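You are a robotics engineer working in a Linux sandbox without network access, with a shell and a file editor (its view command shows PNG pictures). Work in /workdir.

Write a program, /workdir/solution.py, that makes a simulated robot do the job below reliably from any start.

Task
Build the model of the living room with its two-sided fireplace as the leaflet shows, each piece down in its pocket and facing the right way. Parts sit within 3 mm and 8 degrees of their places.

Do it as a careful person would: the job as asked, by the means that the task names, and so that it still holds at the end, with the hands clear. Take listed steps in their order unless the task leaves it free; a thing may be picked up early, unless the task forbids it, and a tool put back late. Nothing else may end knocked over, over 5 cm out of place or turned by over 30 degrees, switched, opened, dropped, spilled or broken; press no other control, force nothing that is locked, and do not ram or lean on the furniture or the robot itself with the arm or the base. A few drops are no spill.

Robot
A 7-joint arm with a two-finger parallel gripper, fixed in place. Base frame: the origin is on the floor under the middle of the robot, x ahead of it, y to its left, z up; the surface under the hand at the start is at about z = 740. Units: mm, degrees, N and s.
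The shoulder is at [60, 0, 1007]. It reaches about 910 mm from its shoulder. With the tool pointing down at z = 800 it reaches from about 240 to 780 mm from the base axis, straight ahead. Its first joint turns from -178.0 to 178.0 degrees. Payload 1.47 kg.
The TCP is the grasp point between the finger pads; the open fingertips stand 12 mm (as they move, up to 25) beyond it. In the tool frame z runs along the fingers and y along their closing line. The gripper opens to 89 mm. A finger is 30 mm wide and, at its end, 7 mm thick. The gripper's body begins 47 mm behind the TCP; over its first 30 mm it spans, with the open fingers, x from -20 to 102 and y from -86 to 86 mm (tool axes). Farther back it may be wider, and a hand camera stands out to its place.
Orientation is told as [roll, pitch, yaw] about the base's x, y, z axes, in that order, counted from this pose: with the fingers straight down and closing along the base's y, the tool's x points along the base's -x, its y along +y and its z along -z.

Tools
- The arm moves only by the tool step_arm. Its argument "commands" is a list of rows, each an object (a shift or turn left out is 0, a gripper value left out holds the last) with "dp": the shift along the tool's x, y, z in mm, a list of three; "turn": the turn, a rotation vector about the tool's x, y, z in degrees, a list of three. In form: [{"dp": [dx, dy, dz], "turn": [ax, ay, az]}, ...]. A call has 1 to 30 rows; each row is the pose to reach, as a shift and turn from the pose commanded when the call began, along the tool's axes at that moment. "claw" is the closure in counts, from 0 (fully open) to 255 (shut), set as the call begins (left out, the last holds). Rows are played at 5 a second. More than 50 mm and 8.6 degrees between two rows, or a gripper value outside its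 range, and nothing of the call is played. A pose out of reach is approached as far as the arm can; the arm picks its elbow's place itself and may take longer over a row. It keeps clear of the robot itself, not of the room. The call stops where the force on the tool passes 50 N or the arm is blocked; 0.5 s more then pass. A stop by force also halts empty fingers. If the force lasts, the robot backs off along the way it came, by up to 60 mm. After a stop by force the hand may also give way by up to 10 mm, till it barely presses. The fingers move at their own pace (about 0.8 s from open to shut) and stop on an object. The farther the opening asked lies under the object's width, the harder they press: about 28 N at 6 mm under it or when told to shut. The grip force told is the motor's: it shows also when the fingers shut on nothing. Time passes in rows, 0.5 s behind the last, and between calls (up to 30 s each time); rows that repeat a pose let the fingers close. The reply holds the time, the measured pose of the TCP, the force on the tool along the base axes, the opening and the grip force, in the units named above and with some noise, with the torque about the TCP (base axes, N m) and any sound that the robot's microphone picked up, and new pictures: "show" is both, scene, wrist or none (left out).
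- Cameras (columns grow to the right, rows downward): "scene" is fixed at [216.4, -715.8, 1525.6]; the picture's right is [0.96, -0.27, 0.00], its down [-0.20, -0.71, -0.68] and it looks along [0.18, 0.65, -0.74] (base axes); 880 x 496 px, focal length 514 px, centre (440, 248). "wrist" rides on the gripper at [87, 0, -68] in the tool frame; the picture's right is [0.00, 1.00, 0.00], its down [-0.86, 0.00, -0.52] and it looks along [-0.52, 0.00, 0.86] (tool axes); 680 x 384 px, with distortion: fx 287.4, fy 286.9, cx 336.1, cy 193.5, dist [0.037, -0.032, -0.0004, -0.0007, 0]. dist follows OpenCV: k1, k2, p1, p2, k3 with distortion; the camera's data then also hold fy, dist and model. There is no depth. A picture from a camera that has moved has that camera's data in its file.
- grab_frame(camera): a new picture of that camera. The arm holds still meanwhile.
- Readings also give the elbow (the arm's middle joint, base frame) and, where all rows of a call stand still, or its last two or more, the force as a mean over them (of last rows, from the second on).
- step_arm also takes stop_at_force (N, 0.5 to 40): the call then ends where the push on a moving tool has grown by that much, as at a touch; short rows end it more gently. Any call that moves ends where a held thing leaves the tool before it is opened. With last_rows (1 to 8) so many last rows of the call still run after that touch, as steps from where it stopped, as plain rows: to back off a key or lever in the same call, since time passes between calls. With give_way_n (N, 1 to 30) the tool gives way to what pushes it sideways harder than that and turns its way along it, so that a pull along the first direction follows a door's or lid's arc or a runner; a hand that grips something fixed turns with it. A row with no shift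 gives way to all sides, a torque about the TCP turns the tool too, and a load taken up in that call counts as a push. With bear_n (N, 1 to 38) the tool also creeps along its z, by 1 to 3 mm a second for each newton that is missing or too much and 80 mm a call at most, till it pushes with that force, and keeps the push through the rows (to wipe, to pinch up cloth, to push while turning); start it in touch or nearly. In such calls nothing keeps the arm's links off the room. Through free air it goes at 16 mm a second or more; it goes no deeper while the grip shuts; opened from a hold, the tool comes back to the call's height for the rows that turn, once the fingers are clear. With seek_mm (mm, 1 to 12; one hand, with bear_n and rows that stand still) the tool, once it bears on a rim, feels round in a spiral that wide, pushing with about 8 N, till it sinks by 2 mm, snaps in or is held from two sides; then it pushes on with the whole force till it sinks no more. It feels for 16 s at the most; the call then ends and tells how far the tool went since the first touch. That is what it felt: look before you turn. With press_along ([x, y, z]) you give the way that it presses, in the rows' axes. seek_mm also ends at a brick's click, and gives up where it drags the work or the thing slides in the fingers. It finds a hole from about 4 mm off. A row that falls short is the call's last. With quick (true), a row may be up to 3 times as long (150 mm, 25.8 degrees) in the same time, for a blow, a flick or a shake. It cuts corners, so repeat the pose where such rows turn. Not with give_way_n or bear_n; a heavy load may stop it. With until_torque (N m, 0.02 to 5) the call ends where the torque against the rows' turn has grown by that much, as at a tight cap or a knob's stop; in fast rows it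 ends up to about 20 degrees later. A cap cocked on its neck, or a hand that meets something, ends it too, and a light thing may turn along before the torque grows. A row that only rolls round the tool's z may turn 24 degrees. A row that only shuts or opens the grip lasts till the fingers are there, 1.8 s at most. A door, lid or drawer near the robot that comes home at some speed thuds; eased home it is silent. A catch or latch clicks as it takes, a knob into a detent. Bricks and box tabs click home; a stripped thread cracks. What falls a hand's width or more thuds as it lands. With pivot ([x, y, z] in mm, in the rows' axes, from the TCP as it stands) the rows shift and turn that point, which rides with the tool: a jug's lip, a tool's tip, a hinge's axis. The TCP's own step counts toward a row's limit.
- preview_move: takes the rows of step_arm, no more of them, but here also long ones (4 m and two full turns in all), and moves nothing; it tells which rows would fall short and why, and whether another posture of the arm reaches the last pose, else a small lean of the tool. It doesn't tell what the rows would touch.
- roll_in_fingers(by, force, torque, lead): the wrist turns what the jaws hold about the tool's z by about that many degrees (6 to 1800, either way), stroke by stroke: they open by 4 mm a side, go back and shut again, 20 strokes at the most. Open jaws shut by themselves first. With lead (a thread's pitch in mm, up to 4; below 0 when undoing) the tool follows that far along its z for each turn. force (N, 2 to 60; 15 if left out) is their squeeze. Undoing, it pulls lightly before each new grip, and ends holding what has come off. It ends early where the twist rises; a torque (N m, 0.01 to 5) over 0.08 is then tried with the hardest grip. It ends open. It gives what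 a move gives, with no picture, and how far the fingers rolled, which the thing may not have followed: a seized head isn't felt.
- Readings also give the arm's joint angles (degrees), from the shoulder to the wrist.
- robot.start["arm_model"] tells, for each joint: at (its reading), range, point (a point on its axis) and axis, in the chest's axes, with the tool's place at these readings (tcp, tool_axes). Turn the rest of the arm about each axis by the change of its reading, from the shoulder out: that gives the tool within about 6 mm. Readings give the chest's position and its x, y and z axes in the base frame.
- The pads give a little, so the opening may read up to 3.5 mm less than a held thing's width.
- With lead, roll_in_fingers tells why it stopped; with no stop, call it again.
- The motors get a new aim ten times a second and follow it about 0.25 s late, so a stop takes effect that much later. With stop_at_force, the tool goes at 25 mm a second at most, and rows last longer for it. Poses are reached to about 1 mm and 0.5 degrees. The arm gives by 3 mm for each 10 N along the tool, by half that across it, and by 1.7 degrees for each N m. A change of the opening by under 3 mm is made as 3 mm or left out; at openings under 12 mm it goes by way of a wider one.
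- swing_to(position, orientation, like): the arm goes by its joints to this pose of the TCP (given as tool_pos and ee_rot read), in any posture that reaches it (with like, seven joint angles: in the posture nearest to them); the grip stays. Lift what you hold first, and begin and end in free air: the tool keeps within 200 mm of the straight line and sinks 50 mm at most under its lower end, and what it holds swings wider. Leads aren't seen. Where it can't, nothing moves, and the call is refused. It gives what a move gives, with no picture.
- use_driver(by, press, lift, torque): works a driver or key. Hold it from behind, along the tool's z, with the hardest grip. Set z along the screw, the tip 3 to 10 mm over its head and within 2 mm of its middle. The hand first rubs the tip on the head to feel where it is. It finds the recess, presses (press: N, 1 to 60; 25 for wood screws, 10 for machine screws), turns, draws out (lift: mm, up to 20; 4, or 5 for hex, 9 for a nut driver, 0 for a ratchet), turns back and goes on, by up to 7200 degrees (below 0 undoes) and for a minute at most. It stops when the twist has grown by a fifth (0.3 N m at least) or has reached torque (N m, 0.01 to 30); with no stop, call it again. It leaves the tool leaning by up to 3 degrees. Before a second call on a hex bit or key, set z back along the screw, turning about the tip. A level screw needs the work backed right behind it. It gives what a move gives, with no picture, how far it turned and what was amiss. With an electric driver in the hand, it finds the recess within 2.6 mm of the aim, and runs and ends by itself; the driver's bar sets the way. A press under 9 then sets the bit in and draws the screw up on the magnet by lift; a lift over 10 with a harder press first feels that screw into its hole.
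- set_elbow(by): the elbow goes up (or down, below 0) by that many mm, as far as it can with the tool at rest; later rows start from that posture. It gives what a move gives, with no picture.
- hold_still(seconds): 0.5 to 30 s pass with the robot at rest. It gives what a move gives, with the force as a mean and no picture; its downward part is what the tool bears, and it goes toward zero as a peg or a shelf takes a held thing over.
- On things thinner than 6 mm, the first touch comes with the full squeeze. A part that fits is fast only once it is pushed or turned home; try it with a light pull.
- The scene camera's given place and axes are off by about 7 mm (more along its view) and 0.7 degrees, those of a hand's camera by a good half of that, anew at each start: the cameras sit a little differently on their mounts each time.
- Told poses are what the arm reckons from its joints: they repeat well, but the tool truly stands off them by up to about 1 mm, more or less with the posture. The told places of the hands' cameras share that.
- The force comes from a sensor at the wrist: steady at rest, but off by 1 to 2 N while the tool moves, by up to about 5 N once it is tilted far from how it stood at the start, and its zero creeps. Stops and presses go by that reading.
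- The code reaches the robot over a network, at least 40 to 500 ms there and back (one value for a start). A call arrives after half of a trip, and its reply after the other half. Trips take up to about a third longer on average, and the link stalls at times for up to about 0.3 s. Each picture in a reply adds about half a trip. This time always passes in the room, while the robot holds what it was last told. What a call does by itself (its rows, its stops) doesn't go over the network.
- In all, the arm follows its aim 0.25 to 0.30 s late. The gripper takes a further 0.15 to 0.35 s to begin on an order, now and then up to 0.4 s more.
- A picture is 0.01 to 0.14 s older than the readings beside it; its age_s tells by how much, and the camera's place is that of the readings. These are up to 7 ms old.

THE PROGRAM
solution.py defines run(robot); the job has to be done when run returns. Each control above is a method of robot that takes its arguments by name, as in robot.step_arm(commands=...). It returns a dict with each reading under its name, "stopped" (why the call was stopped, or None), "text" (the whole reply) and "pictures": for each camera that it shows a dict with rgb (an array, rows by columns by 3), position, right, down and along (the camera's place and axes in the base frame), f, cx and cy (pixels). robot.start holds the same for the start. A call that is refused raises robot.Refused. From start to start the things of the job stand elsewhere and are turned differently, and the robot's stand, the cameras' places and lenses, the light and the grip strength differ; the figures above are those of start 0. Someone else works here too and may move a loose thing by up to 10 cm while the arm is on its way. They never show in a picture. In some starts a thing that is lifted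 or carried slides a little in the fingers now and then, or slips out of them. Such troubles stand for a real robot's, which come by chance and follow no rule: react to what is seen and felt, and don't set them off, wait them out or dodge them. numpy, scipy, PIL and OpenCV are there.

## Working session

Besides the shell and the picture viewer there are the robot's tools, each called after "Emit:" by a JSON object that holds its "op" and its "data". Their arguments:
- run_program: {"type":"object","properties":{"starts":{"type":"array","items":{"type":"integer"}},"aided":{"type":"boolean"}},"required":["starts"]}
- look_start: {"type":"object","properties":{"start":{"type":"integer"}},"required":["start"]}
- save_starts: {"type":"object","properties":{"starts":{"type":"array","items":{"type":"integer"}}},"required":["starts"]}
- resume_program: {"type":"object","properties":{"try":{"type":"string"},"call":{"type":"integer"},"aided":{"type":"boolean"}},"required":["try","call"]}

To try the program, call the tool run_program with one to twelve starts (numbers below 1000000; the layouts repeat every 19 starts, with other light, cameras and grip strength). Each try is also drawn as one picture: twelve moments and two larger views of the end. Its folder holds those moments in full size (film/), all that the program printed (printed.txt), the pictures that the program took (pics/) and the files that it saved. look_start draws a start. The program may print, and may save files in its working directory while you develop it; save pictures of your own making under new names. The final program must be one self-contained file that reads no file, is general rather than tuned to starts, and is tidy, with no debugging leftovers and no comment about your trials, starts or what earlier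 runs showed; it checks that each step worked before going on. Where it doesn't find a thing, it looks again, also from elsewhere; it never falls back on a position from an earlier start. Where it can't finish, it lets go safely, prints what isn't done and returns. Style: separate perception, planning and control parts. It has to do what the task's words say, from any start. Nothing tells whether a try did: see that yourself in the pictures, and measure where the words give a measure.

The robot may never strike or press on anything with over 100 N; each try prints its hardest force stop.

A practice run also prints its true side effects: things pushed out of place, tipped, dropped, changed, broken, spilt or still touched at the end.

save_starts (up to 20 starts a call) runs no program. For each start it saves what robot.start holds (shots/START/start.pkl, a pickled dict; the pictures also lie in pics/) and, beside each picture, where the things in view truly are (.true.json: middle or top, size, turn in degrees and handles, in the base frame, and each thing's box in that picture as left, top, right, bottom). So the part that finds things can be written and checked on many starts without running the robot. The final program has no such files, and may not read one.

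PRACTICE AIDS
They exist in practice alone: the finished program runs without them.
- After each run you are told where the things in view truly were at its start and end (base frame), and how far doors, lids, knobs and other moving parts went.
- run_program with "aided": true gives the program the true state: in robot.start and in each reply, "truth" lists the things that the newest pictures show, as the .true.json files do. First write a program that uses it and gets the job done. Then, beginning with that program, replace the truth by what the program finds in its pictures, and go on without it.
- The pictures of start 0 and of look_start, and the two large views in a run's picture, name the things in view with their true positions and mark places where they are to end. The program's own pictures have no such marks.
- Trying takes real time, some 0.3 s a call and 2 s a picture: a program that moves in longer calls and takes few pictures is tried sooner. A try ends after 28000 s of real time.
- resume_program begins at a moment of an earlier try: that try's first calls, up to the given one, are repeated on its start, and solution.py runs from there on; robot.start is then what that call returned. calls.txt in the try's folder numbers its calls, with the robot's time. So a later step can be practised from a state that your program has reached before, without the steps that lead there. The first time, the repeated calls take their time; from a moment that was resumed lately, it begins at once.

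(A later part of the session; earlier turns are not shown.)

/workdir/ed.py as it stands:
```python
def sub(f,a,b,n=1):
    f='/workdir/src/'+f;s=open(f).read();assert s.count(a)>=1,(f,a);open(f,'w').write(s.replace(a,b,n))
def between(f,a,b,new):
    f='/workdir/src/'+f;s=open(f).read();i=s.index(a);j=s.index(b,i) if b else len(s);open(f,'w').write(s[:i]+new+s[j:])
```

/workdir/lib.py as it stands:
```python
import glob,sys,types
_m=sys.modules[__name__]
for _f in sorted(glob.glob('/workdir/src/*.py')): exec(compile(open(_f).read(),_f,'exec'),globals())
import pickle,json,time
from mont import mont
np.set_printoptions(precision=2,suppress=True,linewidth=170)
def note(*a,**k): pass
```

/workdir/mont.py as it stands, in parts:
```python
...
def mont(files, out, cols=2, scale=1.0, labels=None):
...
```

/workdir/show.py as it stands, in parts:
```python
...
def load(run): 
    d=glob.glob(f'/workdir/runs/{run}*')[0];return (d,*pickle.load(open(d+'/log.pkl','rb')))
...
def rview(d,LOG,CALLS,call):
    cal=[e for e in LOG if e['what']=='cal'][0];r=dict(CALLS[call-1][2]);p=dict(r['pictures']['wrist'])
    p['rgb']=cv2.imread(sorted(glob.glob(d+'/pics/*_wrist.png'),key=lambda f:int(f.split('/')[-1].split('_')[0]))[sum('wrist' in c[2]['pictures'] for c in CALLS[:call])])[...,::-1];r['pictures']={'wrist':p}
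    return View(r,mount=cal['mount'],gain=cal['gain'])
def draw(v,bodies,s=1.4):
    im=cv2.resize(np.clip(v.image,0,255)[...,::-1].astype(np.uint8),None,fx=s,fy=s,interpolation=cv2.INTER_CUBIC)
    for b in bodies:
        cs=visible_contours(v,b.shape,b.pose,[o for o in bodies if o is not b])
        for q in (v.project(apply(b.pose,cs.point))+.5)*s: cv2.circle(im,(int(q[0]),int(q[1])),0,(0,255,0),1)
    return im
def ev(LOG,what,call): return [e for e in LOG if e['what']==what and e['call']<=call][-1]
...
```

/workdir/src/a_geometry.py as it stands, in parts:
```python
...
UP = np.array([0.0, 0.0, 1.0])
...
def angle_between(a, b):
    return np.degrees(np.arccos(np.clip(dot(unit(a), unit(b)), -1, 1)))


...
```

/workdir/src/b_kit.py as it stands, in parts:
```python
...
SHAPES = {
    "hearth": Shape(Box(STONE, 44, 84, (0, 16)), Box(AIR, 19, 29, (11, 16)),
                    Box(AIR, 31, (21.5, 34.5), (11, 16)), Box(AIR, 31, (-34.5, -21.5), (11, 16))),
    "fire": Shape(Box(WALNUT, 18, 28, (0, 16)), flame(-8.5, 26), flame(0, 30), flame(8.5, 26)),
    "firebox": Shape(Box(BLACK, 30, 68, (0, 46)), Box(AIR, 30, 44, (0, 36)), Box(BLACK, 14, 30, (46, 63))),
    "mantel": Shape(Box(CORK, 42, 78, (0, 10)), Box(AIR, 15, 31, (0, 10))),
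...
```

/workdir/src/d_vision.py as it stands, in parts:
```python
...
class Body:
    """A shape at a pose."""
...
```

Emit:
{"op": "run_program", "data": {"starts": [6,8,2,3]}}

```text
start 6: the program ran to its end; ended at 1289 s after 454 calls; force stops 0; side effects: none; picture: runs/015_start6/film.png
truly, at the start (base frame, mm): model hearth middle [175.0, 611.0, 753.0], turned 51.0 degrees; model log fire middle [-35.0, 574.0, 760.0], turned -107.0 degrees; model firebox middle [573.0, 265.0, 776.0], turned 46.0 degrees; model mantel middle [523.0, 203.0, 750.0], turned 50.0 degrees; model chimney middle [713.0, 241.0, 768.0], turned -109.0 degrees; model sofa corner middle [-73.0, 632.0, 761.0], turned 51.0 degrees; model sofa seat middle [29.0, 544.0, 766.0], turned -138.0 degrees; model sofa seat middle [139.0, 533.0, 766.0], turned -45.0 degrees; model coffee table middle [87.0, 686.0, 757.0], turned 45.0 degrees; model media unit middle [152.0, 731.0, 758.0], turned -39.0 degrees; model television middle [756.0, 181.0, 762.0], turned -123.0 degrees; model ottoman middle [89.0, 474.0, 758.0], turned -41.0 degrees; model ottoman middle [447.0, 166.0, 758.0], turned -145.0 degrees; model armchair middle [50.0, 629.0, 771.0], turned -124.0 degrees; model armchair middle [562.0, 75.0, 771.0], turned -23.0 degrees; model pedestal table middle [600.0, 175.0, 765.0], turned 157.0 degrees
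truly, at the end (base frame, mm): model hearth middle [377.0, 395.0, 763.0], turned -41.0 degrees; model log fire middle [377.0, 395.0, 782.0], turned 139.0 degrees; model firebox middle [377.0, 395.0, 798.0], turned 139.0 degrees; model mantel middle [377.0, 395.0, 818.0], turned 139.0 degrees; model chimney middle [377.0, 395.0, 846.0], turned -41.0 degrees; model sofa corner middle [193.0, 430.0, 776.0], turned -41.0 degrees; model sofa seat middle [223.0, 466.0, 776.0], turned -131.0 degrees; model sofa seat middle [228.0, 400.0, 776.0], turned -41.0 degrees; model coffee table middle [300.0, 445.0, 767.0], turned -41.0 degrees; model media unit middle [348.0, 548.0, 768.0], turned -41.0 degrees; model television middle [348.0, 549.0, 799.0], turned -41.0 degrees; model ottoman middle [448.0, 389.0, 768.0], turned -97.0 degrees; model ottoman middle [367.0, 297.0, 768.0], turned 14.0 degrees; model armchair middle [490.0, 352.0, 781.0], turned 50.0 degrees; model armchair middle [410.0, 260.0, 781.0], turned 49.0 degrees; model pedestal table middle [446.0, 310.0, 775.0], turned -167.0 degrees
coffee table: the fingers met something; looking again
armchair: there is no room for the hand as it holds the piece now; looking again
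The model is built.

start 8: the program ran to its end; ended at 2706 s after 809 calls; force stops 0; side effects: none; picture: runs/015_start8/film.png
truly, at the start (base frame, mm): model hearth middle [494.0, 144.0, 753.0], turned -1.0 degrees; model log fire middle [436.0, 173.0, 760.0], turned 166.0 degrees; model firebox middle [439.0, -406.0, 776.0], turned -134.0 degrees; model mantel middle [349.0, -410.0, 750.0], turned 173.0 degrees; model chimney middle [481.0, -541.0, 768.0], turned -6.0 degrees; model sofa corner middle [342.0, 278.0, 766.0], turned -90.0 degrees; model sofa seat middle [335.0, 203.0, 766.0], turned -96.0 degrees; model sofa seat middle [411.0, 125.0, 766.0], turned -97.0 degrees; model coffee table middle [497.0, 238.0, 757.0], turned 30.0 degrees; model media unit middle [576.0, 234.0, 758.0], turned -91.0 degrees; model television middle [424.0, -512.0, 767.0], turned 70.0 degrees; model ottoman middle [333.0, 128.0, 758.0], turned -93.0 degrees; model ottoman middle [269.0, -431.0, 758.0], turned 122.0 degrees; model armchair middle [420.0, 273.0, 771.0], turned -88.0 degrees; model armchair middle [262.0, -572.0, 771.0], turned 169.0 degrees; model pedestal table middle [257.0, -506.0, 765.0], turned -74.0 degrees
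truly, at the end (base frame, mm): model hearth middle [441.0, -164.0, 763.0], turned -95.0 degrees; model log fire middle [440.0, -164.0, 782.0], turned 84.0 degrees; model firebox middle [440.0, -164.0, 798.0], turned -95.0 degrees; model mantel middle [406.0, -350.0, 754.0], turned -28.0 degrees; model chimney middle [458.0, 239.0, 768.0], turned 162.0 degrees; model sofa corner middle [364.0, 8.0, 776.0], turned -95.0 degrees; model sofa seat middle [359.0, -39.0, 776.0], turned -95.0 degrees; model sofa seat middle [412.0, 23.0, 783.0], turned 175.0 degrees; model coffee table middle [438.0, -72.0, 767.0], turned 85.0 degrees; model media unit middle [551.0, -49.0, 768.0], turned 85.0 degrees; model television middle [550.0, -49.0, 799.0], turned -95.0 degrees; model ottoman middle [333.0, 128.0, 758.0], turned -93.0 degrees; model ottoman middle [269.0, -431.0, 758.0], turned 122.0 degrees; model armchair middle [594.0, -242.0, 759.0], turned 151.0 degrees; model armchair middle [262.0, -572.0, 771.0], turned 169.0 degrees; model pedestal table middle [257.0, -506.0, 765.0], turned -74.0 degrees
seat: the piece slipped in the fingers or out of them; looking again
seat: the piece does not seem to sit in its place; looking again
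chimney: the piece slipped in the fingers or out of them; looking again
mantel: the piece slipped in the fingers or out of them; looking again
armchair: the piece slipped in the fingers or out of them; looking again
mantel: the piece slipped in the fingers or out of them; looking again
Stopped: the mantel could not be brought to its place. Not in place: mantel, chimney, seat, armchair, armchair, ottoman, ottoman, pedestal, vase, window, lamp, plant.

start 2: the program ran to its end; ended at 2185 s after 752 calls; force stops 0; side effects: none; picture: runs/015_start2/film.png
truly, at the start (base frame, mm): model hearth middle [209.0, 593.0, 753.0], turned 48.0 degrees; model log fire middle [48.0, 700.0, 755.0], turned 119.0 degrees; model firebox middle [588.0, 225.0, 776.0], turned 43.0 degrees; model mantel middle [557.0, 154.0, 750.0], turned -166.0 degrees; model chimney middle [734.0, 189.0, 768.0], turned 49.0 degrees; model sofa corner middle [8.0, 565.0, 766.0], turned -41.0 degrees; model sofa seat middle [102.0, 531.0, 766.0], turned 49.0 degrees; model sofa seat middle [170.0, 518.0, 766.0], turned -48.0 degrees; model coffee table middle [126.0, 673.0, 757.0], turned 42.0 degrees; model media unit middle [194.0, 714.0, 758.0], turned -42.0 degrees; model television middle [610.0, -30.0, 762.0], turned -135.0 degrees; model ottoman middle [116.0, 461.0, 758.0], turned -44.0 degrees; model ottoman middle [511.0, 85.0, 758.0], turned 144.0 degrees; model armchair middle [62.0, 621.0, 771.0], turned -39.0 degrees; model armchair middle [571.0, 40.0, 771.0], turned -72.0 degrees; model pedestal table middle [677.0, 153.0, 765.0], turned -93.0 degrees
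truly, at the end (base frame, mm): model hearth middle [399.0, 366.0, 763.0], turned -44.0 degrees; model log fire middle [399.0, 365.0, 782.0], turned 136.0 degrees; model firebox middle [399.0, 366.0, 798.0], turned -45.0 degrees; model mantel middle [398.0, 366.0, 818.0], turned -45.0 degrees; model chimney middle [399.0, 366.0, 846.0], turned 135.0 degrees; model sofa corner middle [217.0, 412.0, 776.0], turned -44.0 degrees; model sofa seat middle [251.0, 379.0, 776.0], turned -44.0 degrees; model sofa seat middle [250.0, 446.0, 776.0], turned -134.0 degrees; model coffee table middle [326.0, 420.0, 767.0], turned 136.0 degrees; model media unit middle [379.0, 522.0, 768.0], turned -44.0 degrees; model television middle [379.0, 522.0, 799.0], turned -44.0 degrees; model ottoman middle [470.0, 356.0, 768.0], turned -152.0 degrees; model ottoman middle [385.0, 268.0, 768.0], turned 53.0 degrees; model armchair middle [509.0, 317.0, 781.0], turned 46.0 degrees; model armchair middle [425.0, 230.0, 781.0], turned 46.0 degrees; model pedestal table middle [463.0, 278.0, 775.0], turned -75.0 degrees
corner: the fingers met something; looking again
coffee table: the piece slipped in the fingers or out of them; looking again
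firebox: the piece slipped in the fingers or out of them; looking again
firebox: the piece slipped in the fingers or out of them; looking again
firebox: the way with the piece is not free; looking again
firebox: the way with the piece is not free; looking again
mantel: the piece slipped in the fingers or out of them; looking again
The model is built.

start 3: the program ran to its end; ended at 3339 s after 908 calls; force stops 0; side effects: none; picture: runs/015_start3/film.png
truly, at the start (base frame, mm): model hearth middle [272.0, 580.0, 753.0], turned 50.0 degrees; model log fire middle [194.0, 579.0, 760.0], turned 125.0 degrees; model firebox middle [627.0, 171.0, 776.0], turned -145.0 degrees; model mantel middle [757.0, 187.0, 750.0], turned -114.0 degrees; model chimney middle [840.0, 235.0, 768.0], turned 56.0 degrees; model sofa corner middle [72.0, 545.0, 766.0], turned -39.0 degrees; model sofa seat middle [126.0, 493.0, 766.0], turned -45.0 degrees; model sofa seat middle [221.0, 514.0, 766.0], turned 41.0 degrees; model coffee table middle [205.0, 667.0, 757.0], turned 134.0 degrees; model media unit middle [252.0, 700.0, 758.0], turned -40.0 degrees; model television middle [880.0, 178.0, 764.0], turned 73.0 degrees; model ottoman middle [183.0, 444.0, 758.0], turned -42.0 degrees; model ottoman middle [676.0, 225.0, 758.0], turned 36.0 degrees; model armchair middle [124.0, 603.0, 771.0], turned -37.0 degrees; model armchair middle [690.0, 34.0, 771.0], turned 139.0 degrees; model pedestal table middle [713.0, 137.0, 765.0], turned -37.0 degrees
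truly, at the end (base frame, mm): model hearth middle [491.0, 376.0, 763.0], turned -39.0 degrees; model log fire middle [491.0, 376.0, 782.0], turned 140.0 degrees; model firebox middle [491.0, 375.0, 798.0], turned 141.0 degrees; model mantel middle [583.0, 225.0, 752.0], turned 141.0 degrees; model chimney middle [-36.0, 594.0, 763.0], turned 48.0 degrees; model sofa corner middle [306.0, 406.0, 776.0], turned -39.0 degrees; model sofa seat middle [335.0, 443.0, 776.0], turned -130.0 degrees; model sofa seat middle [342.0, 377.0, 776.0], turned -39.0 degrees; model coffee table middle [413.0, 424.0, 767.0], turned 140.0 degrees; model media unit middle [457.0, 529.0, 768.0], turned -39.0 degrees; model television middle [457.0, 529.0, 799.0], turned 141.0 degrees; model ottoman middle [484.0, 279.0, 770.0], turned 106.0 degrees; model ottoman middle [561.0, 371.0, 768.0], turned 0.0 degrees; model armchair middle [527.0, 242.0, 781.0], turned 50.0 degrees; model armchair middle [605.0, 336.0, 781.0], turned 50.0 degrees; model pedestal table middle [547.0, 289.0, 775.0], turned -2.0 degrees
seat: the piece does not seem to sit in its place; looking again
television: the piece does not seem to sit in its place; looking again
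ottoman: the piece slipped in the fingers or out of them; looking again
ottoman: there is no room for the hand as it holds the piece now; looking again
vase: the piece did not stay as it was put; looking again
mantel: the piece slipped in the fingers or out of them; looking again
mantel: the piece slipped in the fingers or out of them; looking again
mantel: the fingers did not close on the piece; looking again
mantel: the piece is not where it was; looking again
mantel: the piece is not where it was; looking again
Stopped: the mantel could not be brought to its place. Not in place: mantel, chimney, ottoman, pedestal, vase.
```

```bash
cd /workdir; cat > brief.py <<'E'
from show import *
for r in sys.argv[1:]:
    d,LOG,CALLS,st=load(r);print('==',r,len(CALLS));out=[]
    for e in LOG:
        w=e['what'];c=e['call']
        if w=='plan': out.append(f"[{c} {e['kind']}{'' if e['final'] else '>park'}"+(f" lean{e['lean']:.0f}" if e['lean']>20 else '')+']')
        if w=='setback': out.append(f"\n  {c} SETBACK {e['why']}")
        if w=='found' and e['new'] and c>40: out.append(f"FOUND{int(e['lying'])} "+','.join(f"{k} {s[1]:.2f} tilt{angle_between(p[:3,2],UP):.0f} z{p[2,3]:.0f}" for k,p,s in e['new']))
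        if w=='found' and e['lying'] and e['missing']: out.append(f"MISSING {e['missing']}")
        if w=='seated' and e['amount']>40 and (e['support']<.25 or e['raised']>2.8 or np.linalg.norm(e['off'][:3])>3 or np.linalg.norm(e['off'][3:])>7): out.append(f"UNSEATED({c} {e['kind']} n{e['views']} a{e['amount']:.0f} s{e['support']:.2f} r{e['raised']:.1f} {e['off'].round(1)})")
        if w=='held' and e['slid']>e['kept']+.1: out.append(f"SLID({c} {e['kept']:.2f}>{e['slid']:.2f} {e['by'][[0,2,4]].round(1)})")
        if w=='insert' and e['left']>1.4: out.append(f"LEFT({c} {e['left']:.1f})")
    print(' '.join(out))
E
python3 brief.py 015_start6 015_start8 015_start2 015_start3
```

```text
== 015_start6 454
MISSING ['plant'] MISSING ['plant'] MISSING ['plant'] [33 hearth] [46 fire] [59 firebox] [76 mantel] [96 chimney] [110 corner] SLID(117 0.38>0.74 [0.7 2.  2. ]) LEFT(122 1.5) [124 seat] SLID(132 0.52>0.62 [-0.7  0.3 -4.8]) LEFT(137 1.5) [139 seat] [152 media unit] [166 coffee table] 
  171 SETBACK coffee table: the fingers met something FOUND0 coffee table 0.83 tilt0 z745,armchair 0.70 tilt0 z745 MISSING ['plant'] MISSING ['plant'] MISSING ['plant'] FOUND1 plant 0.58 tilt108 z764 [199 coffee table] [216 television] [229 armchair] SLID(238 0.26>0.47 [ 2.  13.2 23.4]) SLID(243 0.23>0.67 [-1.3  5.3  7.9]) LEFT(249 9.3) SLID(251 0.29>0.69 [ 3.5 -4.8  7.8]) SLID(254 0.15>0.66 [-10.2   7.3 -24. ]) 
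  263 SETBACK armchair: there is no room for the hand as it holds the piece now FOUND0 armchair 0.74 tilt0 z740 [270 armchair] SLID(283 0.71>0.83 [1.7 3.1 5.5]) [289 armchair] SLID(295 0.60>0.72 [-0.9  0.7  1.9]) [300 ottoman] SLID(305 0.68>0.79 [-2.1  1.5 -0.8]) LEFT(312 3.2) LEFT(317 3.0) LEFT(323 3.1) [329 ottoman] SLID(337 0.75>0.87 [-1.9  1.7 -0.6]) [344 pedestal] [360 vase] LEFT(376 1.4) [378 window] SLID(383 0.55>0.79 [ 0.5  9.6 -0.5]) LEFT(391 1.8) [393 lamp] [405 plant>park lean42] [417 plant>park lean43] [430 plant]
== 015_start8 809
MISSING ['vase'] MISSING ['vase'] MISSING ['vase'] [33 hearth] [47 fire] [60 firebox] [77 mantel] [90 chimney] SLID(97 0.32>0.82 [-0.6  5.1  0.2]) [103 corner] [118 seat] 
  130 SETBACK seat: the piece slipped in the fingers or out of them FOUND0 seat 0.76 tilt0 z745 MISSING ['vase'] MISSING ['vase'] MISSING ['vase'] MISSING ['vase'] [158 seat] [170 seat] UNSEATED(188 seat n1 a80 s0.61 r3.7 [ 1.1  2.8  2.8 -0.5 -2.2 -0.3]) 
  190 SETBACK seat: the piece does not seem to sit in its place UNSEATED(197 firebox n7 a277 s0.73 r4.2 [-0.1 -0.6  3.2  0.6  1.5 -1.3]) MISSING ['vase'] MISSING ['vase'] MISSING ['vase'] MISSING ['vase'] [218 chimney>park] [233 mantel>park] [248 firebox] SLID(255 0.41>0.53 [1.2 2.  3. ]) [264 mantel] [279 chimney] 
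  287 SETBACK chimney: the piece slipped in the fingers or out of them FOUND0 chimney 0.82 tilt0 z745 MISSING ['vase'] MISSING ['vase'] MISSING ['vase'] UNSEATED(315 fire n7 a51 s0.40 r2.9 [-0.3  0.2  2.7 -1.3 -0.2 -0.1]) MISSING ['vase'] [315 mantel>park] [330 firebox>park] [345 fire] SLID(352 0.25>0.41 [-1.6  2.7 -2.6]) LEFT(357 2.0) [359 firebox] [371 mantel] 
  380 SETBACK mantel: the piece slipped in the fingers or out of them FOUND0 mantel 0.81 tilt0 z760 MISSING ['vase'] MISSING ['vase'] MISSING ['vase'] MISSING ['vase'] [408 mantel] [424 chimney] SLID(431 0.42>0.83 [-0.2  4.8  0.4]) [436 media unit] [448 coffee table] [460 television] [474 armchair] 
  483 SETBACK armchair: the piece slipped in the fingers or out of them FOUND1 armchair 0.62 tilt90 z759 MISSING ['vase'] MISSING ['vase'] MISSING ['vase'] UNSEATED(511 fire n7 a58 s0.53 r3.9 [-0.1  0.1  3.5 -1.5 -0.6  1.7]) MISSING ['vase'] [511 chimney>park] SLID(520 0.18>0.36 [-5.   2.4 11. ]) [527 mantel>park] [540 firebox>park] SLID(546 0.42>0.53 [0.9 0.  3. ]) [552 fire] LEFT(564 1.4) [566 firebox] [584 mantel] 
  592 SETBACK mantel: the piece slipped in the fingers or out of them MISSING ['mantel', 'vase'] MISSING ['mantel', 'vase'] MISSING ['mantel', 'vase'] UNSEATED(620 seat n7 a547 s0.41 r2.6 [ 0.3  3.6 -0.9  9.4 -0.7  0.7]) FOUND1 seat 0.34 tilt8 z738 MISSING ['mantel', 'vase'] 
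  620 SETBACK no transfer mantel FOUND1 seat 0.42 tilt94 z781 MISSING ['mantel', 'vase'] MISSING ['mantel', 'vase'] FOUND1 seat 0.33 tilt5 z739 MISSING ['mantel', 'vase'] 
  641 SETBACK no transfer mantel FOUND0 vase 0.64 tilt0 z746 FOUND1 seat 0.42 tilt92 z784 MISSING ['mantel'] MISSING ['mantel'] MISSING ['mantel', 'seat'] 
  662 SETBACK no transfer mantel FOUND1 seat 0.41 tilt0 z760 MISSING ['mantel'] MISSING ['mantel'] MISSING ['mantel'] 
  683 SETBACK no transfer mantel MISSING ['mantel'] MISSING ['mantel'] MISSING ['mantel'] 
  704 SETBACK no transfer mantel MISSING ['mantel'] MISSING ['mantel'] MISSING ['mantel'] 
  725 SETBACK no transfer mantel MISSING ['mantel'] MISSING ['mantel'] MISSING ['mantel', 'seat'] 
  746 SETBACK no transfer mantel FOUND1 seat 0.41 tilt93 z784 MISSING ['mantel'] MISSING ['mantel'] MISSING ['mantel', 'seat'] 
  767 SETBACK no transfer mantel FOUND1 seat 0.40 tilt94 z784 MISSING ['mantel'] MISSING ['mantel'] FOUND1 seat 0.31 tilt96 z769 MISSING ['mantel'] 
  788 SETBACK no transfer mantel FOUND1 seat 0.41 tilt12 z759 MISSING ['mantel'] MISSING ['mantel'] FOUND1 seat 0.33 tilt4 z740 MISSING ['mantel']
== 015_start2 752
[26 hearth] [37 fire] [53 firebox] [70 mantel] [88 chimney] [103 corner] 
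  109 SETBACK corner: the fingers met something FOUND0 corner 0.78 tilt0 z745 [116 corner] [128 seat] [143 seat] [157 media unit] [171 coffee table] 
  179 SETBACK coffee table: the piece slipped in the fingers or out of them UNSEATED(186 firebox n7 a267 s0.76 r4.2 [ 0.2 -0.   3.4  1.6  0.5  0.6]) FOUND0 coffee table 0.76 tilt0 z754 [186 chimney>park] [203 mantel>park] [217 firebox] SLID(223 0.52>0.64 [1.1 0.6 2.8]) [231 mantel] [243 chimney] [261 coffee table] [276 television] [291 armchair] SLID(299 0.45>0.65 [-0.4  3.1 -0.3]) LEFT(304 1.5) [306 armchair] [317 ottoman] SLID(327 0.74>0.87 [-1.6  1.9 -0.9]) LEFT(332 3.1) LEFT(339 3.1) LEFT(345 3.0) [351 ottoman] [362 pedestal] [375 vase] [392 window] LEFT(406 5.0) [413 lamp] [426 plant] UNSEATED(445 fire n7 a85 s0.77 r3.5 [ 0.3 -0.2  2.9 -2.5 -2.1  0.2]) [445 chimney>park] [458 mantel>park] SLID(466 0.72>0.88 [-0.1  2.8 -0.2]) [473 firebox>park] 
  485 SETBACK firebox: the piece slipped in the fingers or out of them FOUND1 firebox 0.72 tilt90 z759 [492 fire] SLID(499 0.25>0.45 [-1.5  2.9 -2.3]) LEFT(504 4.0) LEFT(509 3.7) LEFT(516 3.9) LEFT(522 3.8) LEFT(528 3.6) [534 firebox>park lean45] 
  542 SETBACK firebox: the piece slipped in the fingers or out of them FOUND1 firebox 0.77 tilt90 z759 [549 firebox>park lean45] 
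  560 SETBACK firebox: the way with the piece is not free FOUND1 firebox 0.78 tilt90 z759 [567 firebox>park lean30] 
  580 SETBACK firebox: the way with the piece is not free FOUND0 firebox 0.71 tilt0 z744 [587 firebox] [606 mantel] SLID(615 0.70>0.86 [ 0.1  2.9 -0.4]) [620 chimney] UNSEATED(641 fire n7 a63 s0.63 r3.9 [-0.2  0.7  3.5 -1.6 -1.7 -0.2]) [641 chimney>park] [654 mantel>park] 
  664 SETBACK mantel: the piece slipped in the fingers or out of them FOUND0 mantel 0.85 tilt0 z744 [671 firebox>park] [685 fire] LEFT(696 1.7) [698 firebox] [712 mantel] [726 chimney]
== 015_start3 908
[26 hearth] SLID(34 0.41>0.87 [-0.3  3.  -0.1]) [46 fire] [60 firebox] [78 mantel] [90 chimney lean45] [103 corner] [118 seat] SLID(129 0.58>0.68 [-1.7  0.9 -5.4]) LEFT(134 1.9) UNSEATED(136 seat n1 a94 s0.71 r4.0 [ 0.4  1.8  2.6  2.7 -0.9 -1. ]) 
  138 SETBACK seat: the piece does not seem to sit in its place UNSEATED(145 seat n7 a613 s0.80 r4.4 [ 0.8  1.5  2.   5.  -4.3  0.2]) [145 seat] [160 seat] SLID(167 0.43>0.74 [0.7 2.3 0.7]) [173 media unit] [187 coffee table] [203 television>park lean46] [216 television] UNSEATED(229 television n1 a75 s0.67 r3.7 [-0.1 -0.1  3.   0.7  1.   0.5]) 
  231 SETBACK television: the piece does not seem to sit in its place [238 armchair] [252 armchair] [263 ottoman] SLID(269 0.76>0.86 [-1.4  1.4 -0.8]) LEFT(274 3.1) [281 ottoman] SLID(288 0.70>0.81 [-1.8  1.4 -1. ]) 
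  291 SETBACK ottoman: the piece slipped in the fingers or out of them FOUND1 ottoman 0.68 tilt94 z753 [298 ottoman>park] [310 ottoman>park lean49] SLID(316 0.57>0.86 [-0.8  0.8  7.8]) 
  326 SETBACK ottoman: there is no room for the hand as it holds the piece now FOUND1 ottoman 0.73 tilt89 z752 [333 ottoman>park lean29] [346 ottoman] SLID(353 0.79>0.90 [-2.   1.3 -0.9]) LEFT(360 2.2) [362 pedestal] SLID(369 0.06>0.25 [16.7  0.2 26.7]) [375 vase] SLID(381 0.21>0.49 [ 0.5  7.9 -8.2]) [389 window lean30] [402 lamp] [416 plant] UNSEATED(435 vase n7 a259 s0.17 r2.8 [ 0.3  0.4  2.6 -0.1 -1.   0. ]) FOUND1 vase 0.62 tilt91 z769 [435 vase>park] SLID(442 0.52>0.63 [ 4.1 -4.2  1.5]) 
  453 SETBACK vase: the piece did not stay as it was put FOUND1 vase 0.69 tilt89 z749 [460 vase>park lean59] [472 vase] UNSEATED(495 fire n7 a68 s0.70 r3.4 [ 0.  -1.   3.  -1.4 -1.9  0.2]) UNSEATED(495 vase n7 a265 s0.23 r2.6 [ 2.4  0.2  2.5 -0.4  0.4  0. ]) FOUND1 vase 0.54 tilt180 z787 [495 chimney>park] [510 mantel>park] [522 firebox>park] [536 fire] SLID(544 0.32>0.46 [-2.6  3.5 -2.3]) LEFT(555 3.9) LEFT(563 3.1) LEFT(569 2.6) LEFT(575 3.6) LEFT(583 2.8) [589 firebox] [603 mantel] 
  612 SETBACK mantel: the piece slipped in the fingers or out of them UNSEATED(619 ottoman n7 a207 s0.76 r3.5 [-1.7  2.4  2.1  3.7  4.9  0. ]) FOUND0 mantel 0.84 tilt0 z743 [619 mantel] 
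  629 SETBACK mantel: the piece slipped in the fingers or out of them UNSEATED(636 pedestal n7 a570 s0.24 r1.2 [ 0.4 -0.3  0.7 -0.5  1.5  0. ]) FOUND1 pedestal 0.54 tilt68 z765 MISSING ['mantel'] MISSING ['mantel'] MISSING ['mantel'] MISSING ['mantel'] 
  657 SETBACK no transfer mantel MISSING ['mantel'] MISSING ['mantel'] MISSING ['mantel'] 
  678 SETBACK no transfer mantel MISSING ['mantel'] MISSING ['mantel'] MISSING ['mantel'] 
  699 SETBACK no transfer mantel MISSING ['mantel'] MISSING ['mantel'] MISSING ['mantel'] 
  720 SETBACK no transfer mantel MISSING ['mantel'] FOUND1 mantel 0.32 tilt85 z764 [734 mantel>park] 
  741 SETBACK mantel: the fingers did not close on the piece MISSING ['mantel'] MISSING ['mantel'] MISSING ['mantel'] MISSING ['mantel'] 
  769 SETBACK no transfer mantel FOUND1 mantel 0.30 tilt92 z786 [783 mantel>park] 
  786 SETBACK mantel: the piece is not where it was MISSING ['mantel'] MISSING ['mantel'] MISSING ['mantel'] MISSING ['mantel'] 
  814 SETBACK no transfer mantel MISSING ['mantel'] MISSING ['mantel'] FOUND1 mantel 0.33 tilt92 z763 [835 mantel>park] 
  838 SETBACK mantel: the piece is not where it was MISSING ['mantel'] MISSING ['mantel'] MISSING ['mantel'] MISSING ['mantel'] 
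  866 SETBACK no transfer mantel MISSING ['mantel'] MISSING ['mantel'] MISSING ['mantel'] 
  887 SETBACK no transfer mantel MISSING ['mantel'] MISSING ['mantel'] MISSING ['mantel']
```

```bash
cd /workdir
cat > t.py <<'E'
from show import *
ims=[];lab=[]
for r,calls in (('015_start6',(117,132,238,243,254,305,383)),('015_start3',(129,369,381,316,544))):
    d,LOG,CALLS,st=load(r)
    for c in calls:
        g=ev(LOG,'grip',c);prev=[e for e in LOG if e['what'] in('grip',) and e['call']<c][-1];cl=ev(LOG,'closed',c)
        for e in (prev,g):
            if e['call']<cl['call']: e=dict(ev(LOG,'sight',cl['call']));v=rview(d,LOG,CALLS,e['call']);b=Body(SHAPES[e['kind']],e['pose'])
            else: v=rview(d,LOG,CALLS,e['call']);b=Body(SHAPES[e['kind']],v.tool@e['grip'])
            ims.append(draw(v,[b],1.25)[90:410,280:570]);lab.append(f"{r[-1]} {e['call']} {e['kind']}")
mont(ims,'v/a.png',cols=6,labels=lab)
E
python3 t.py
```

```text
(no output)
```

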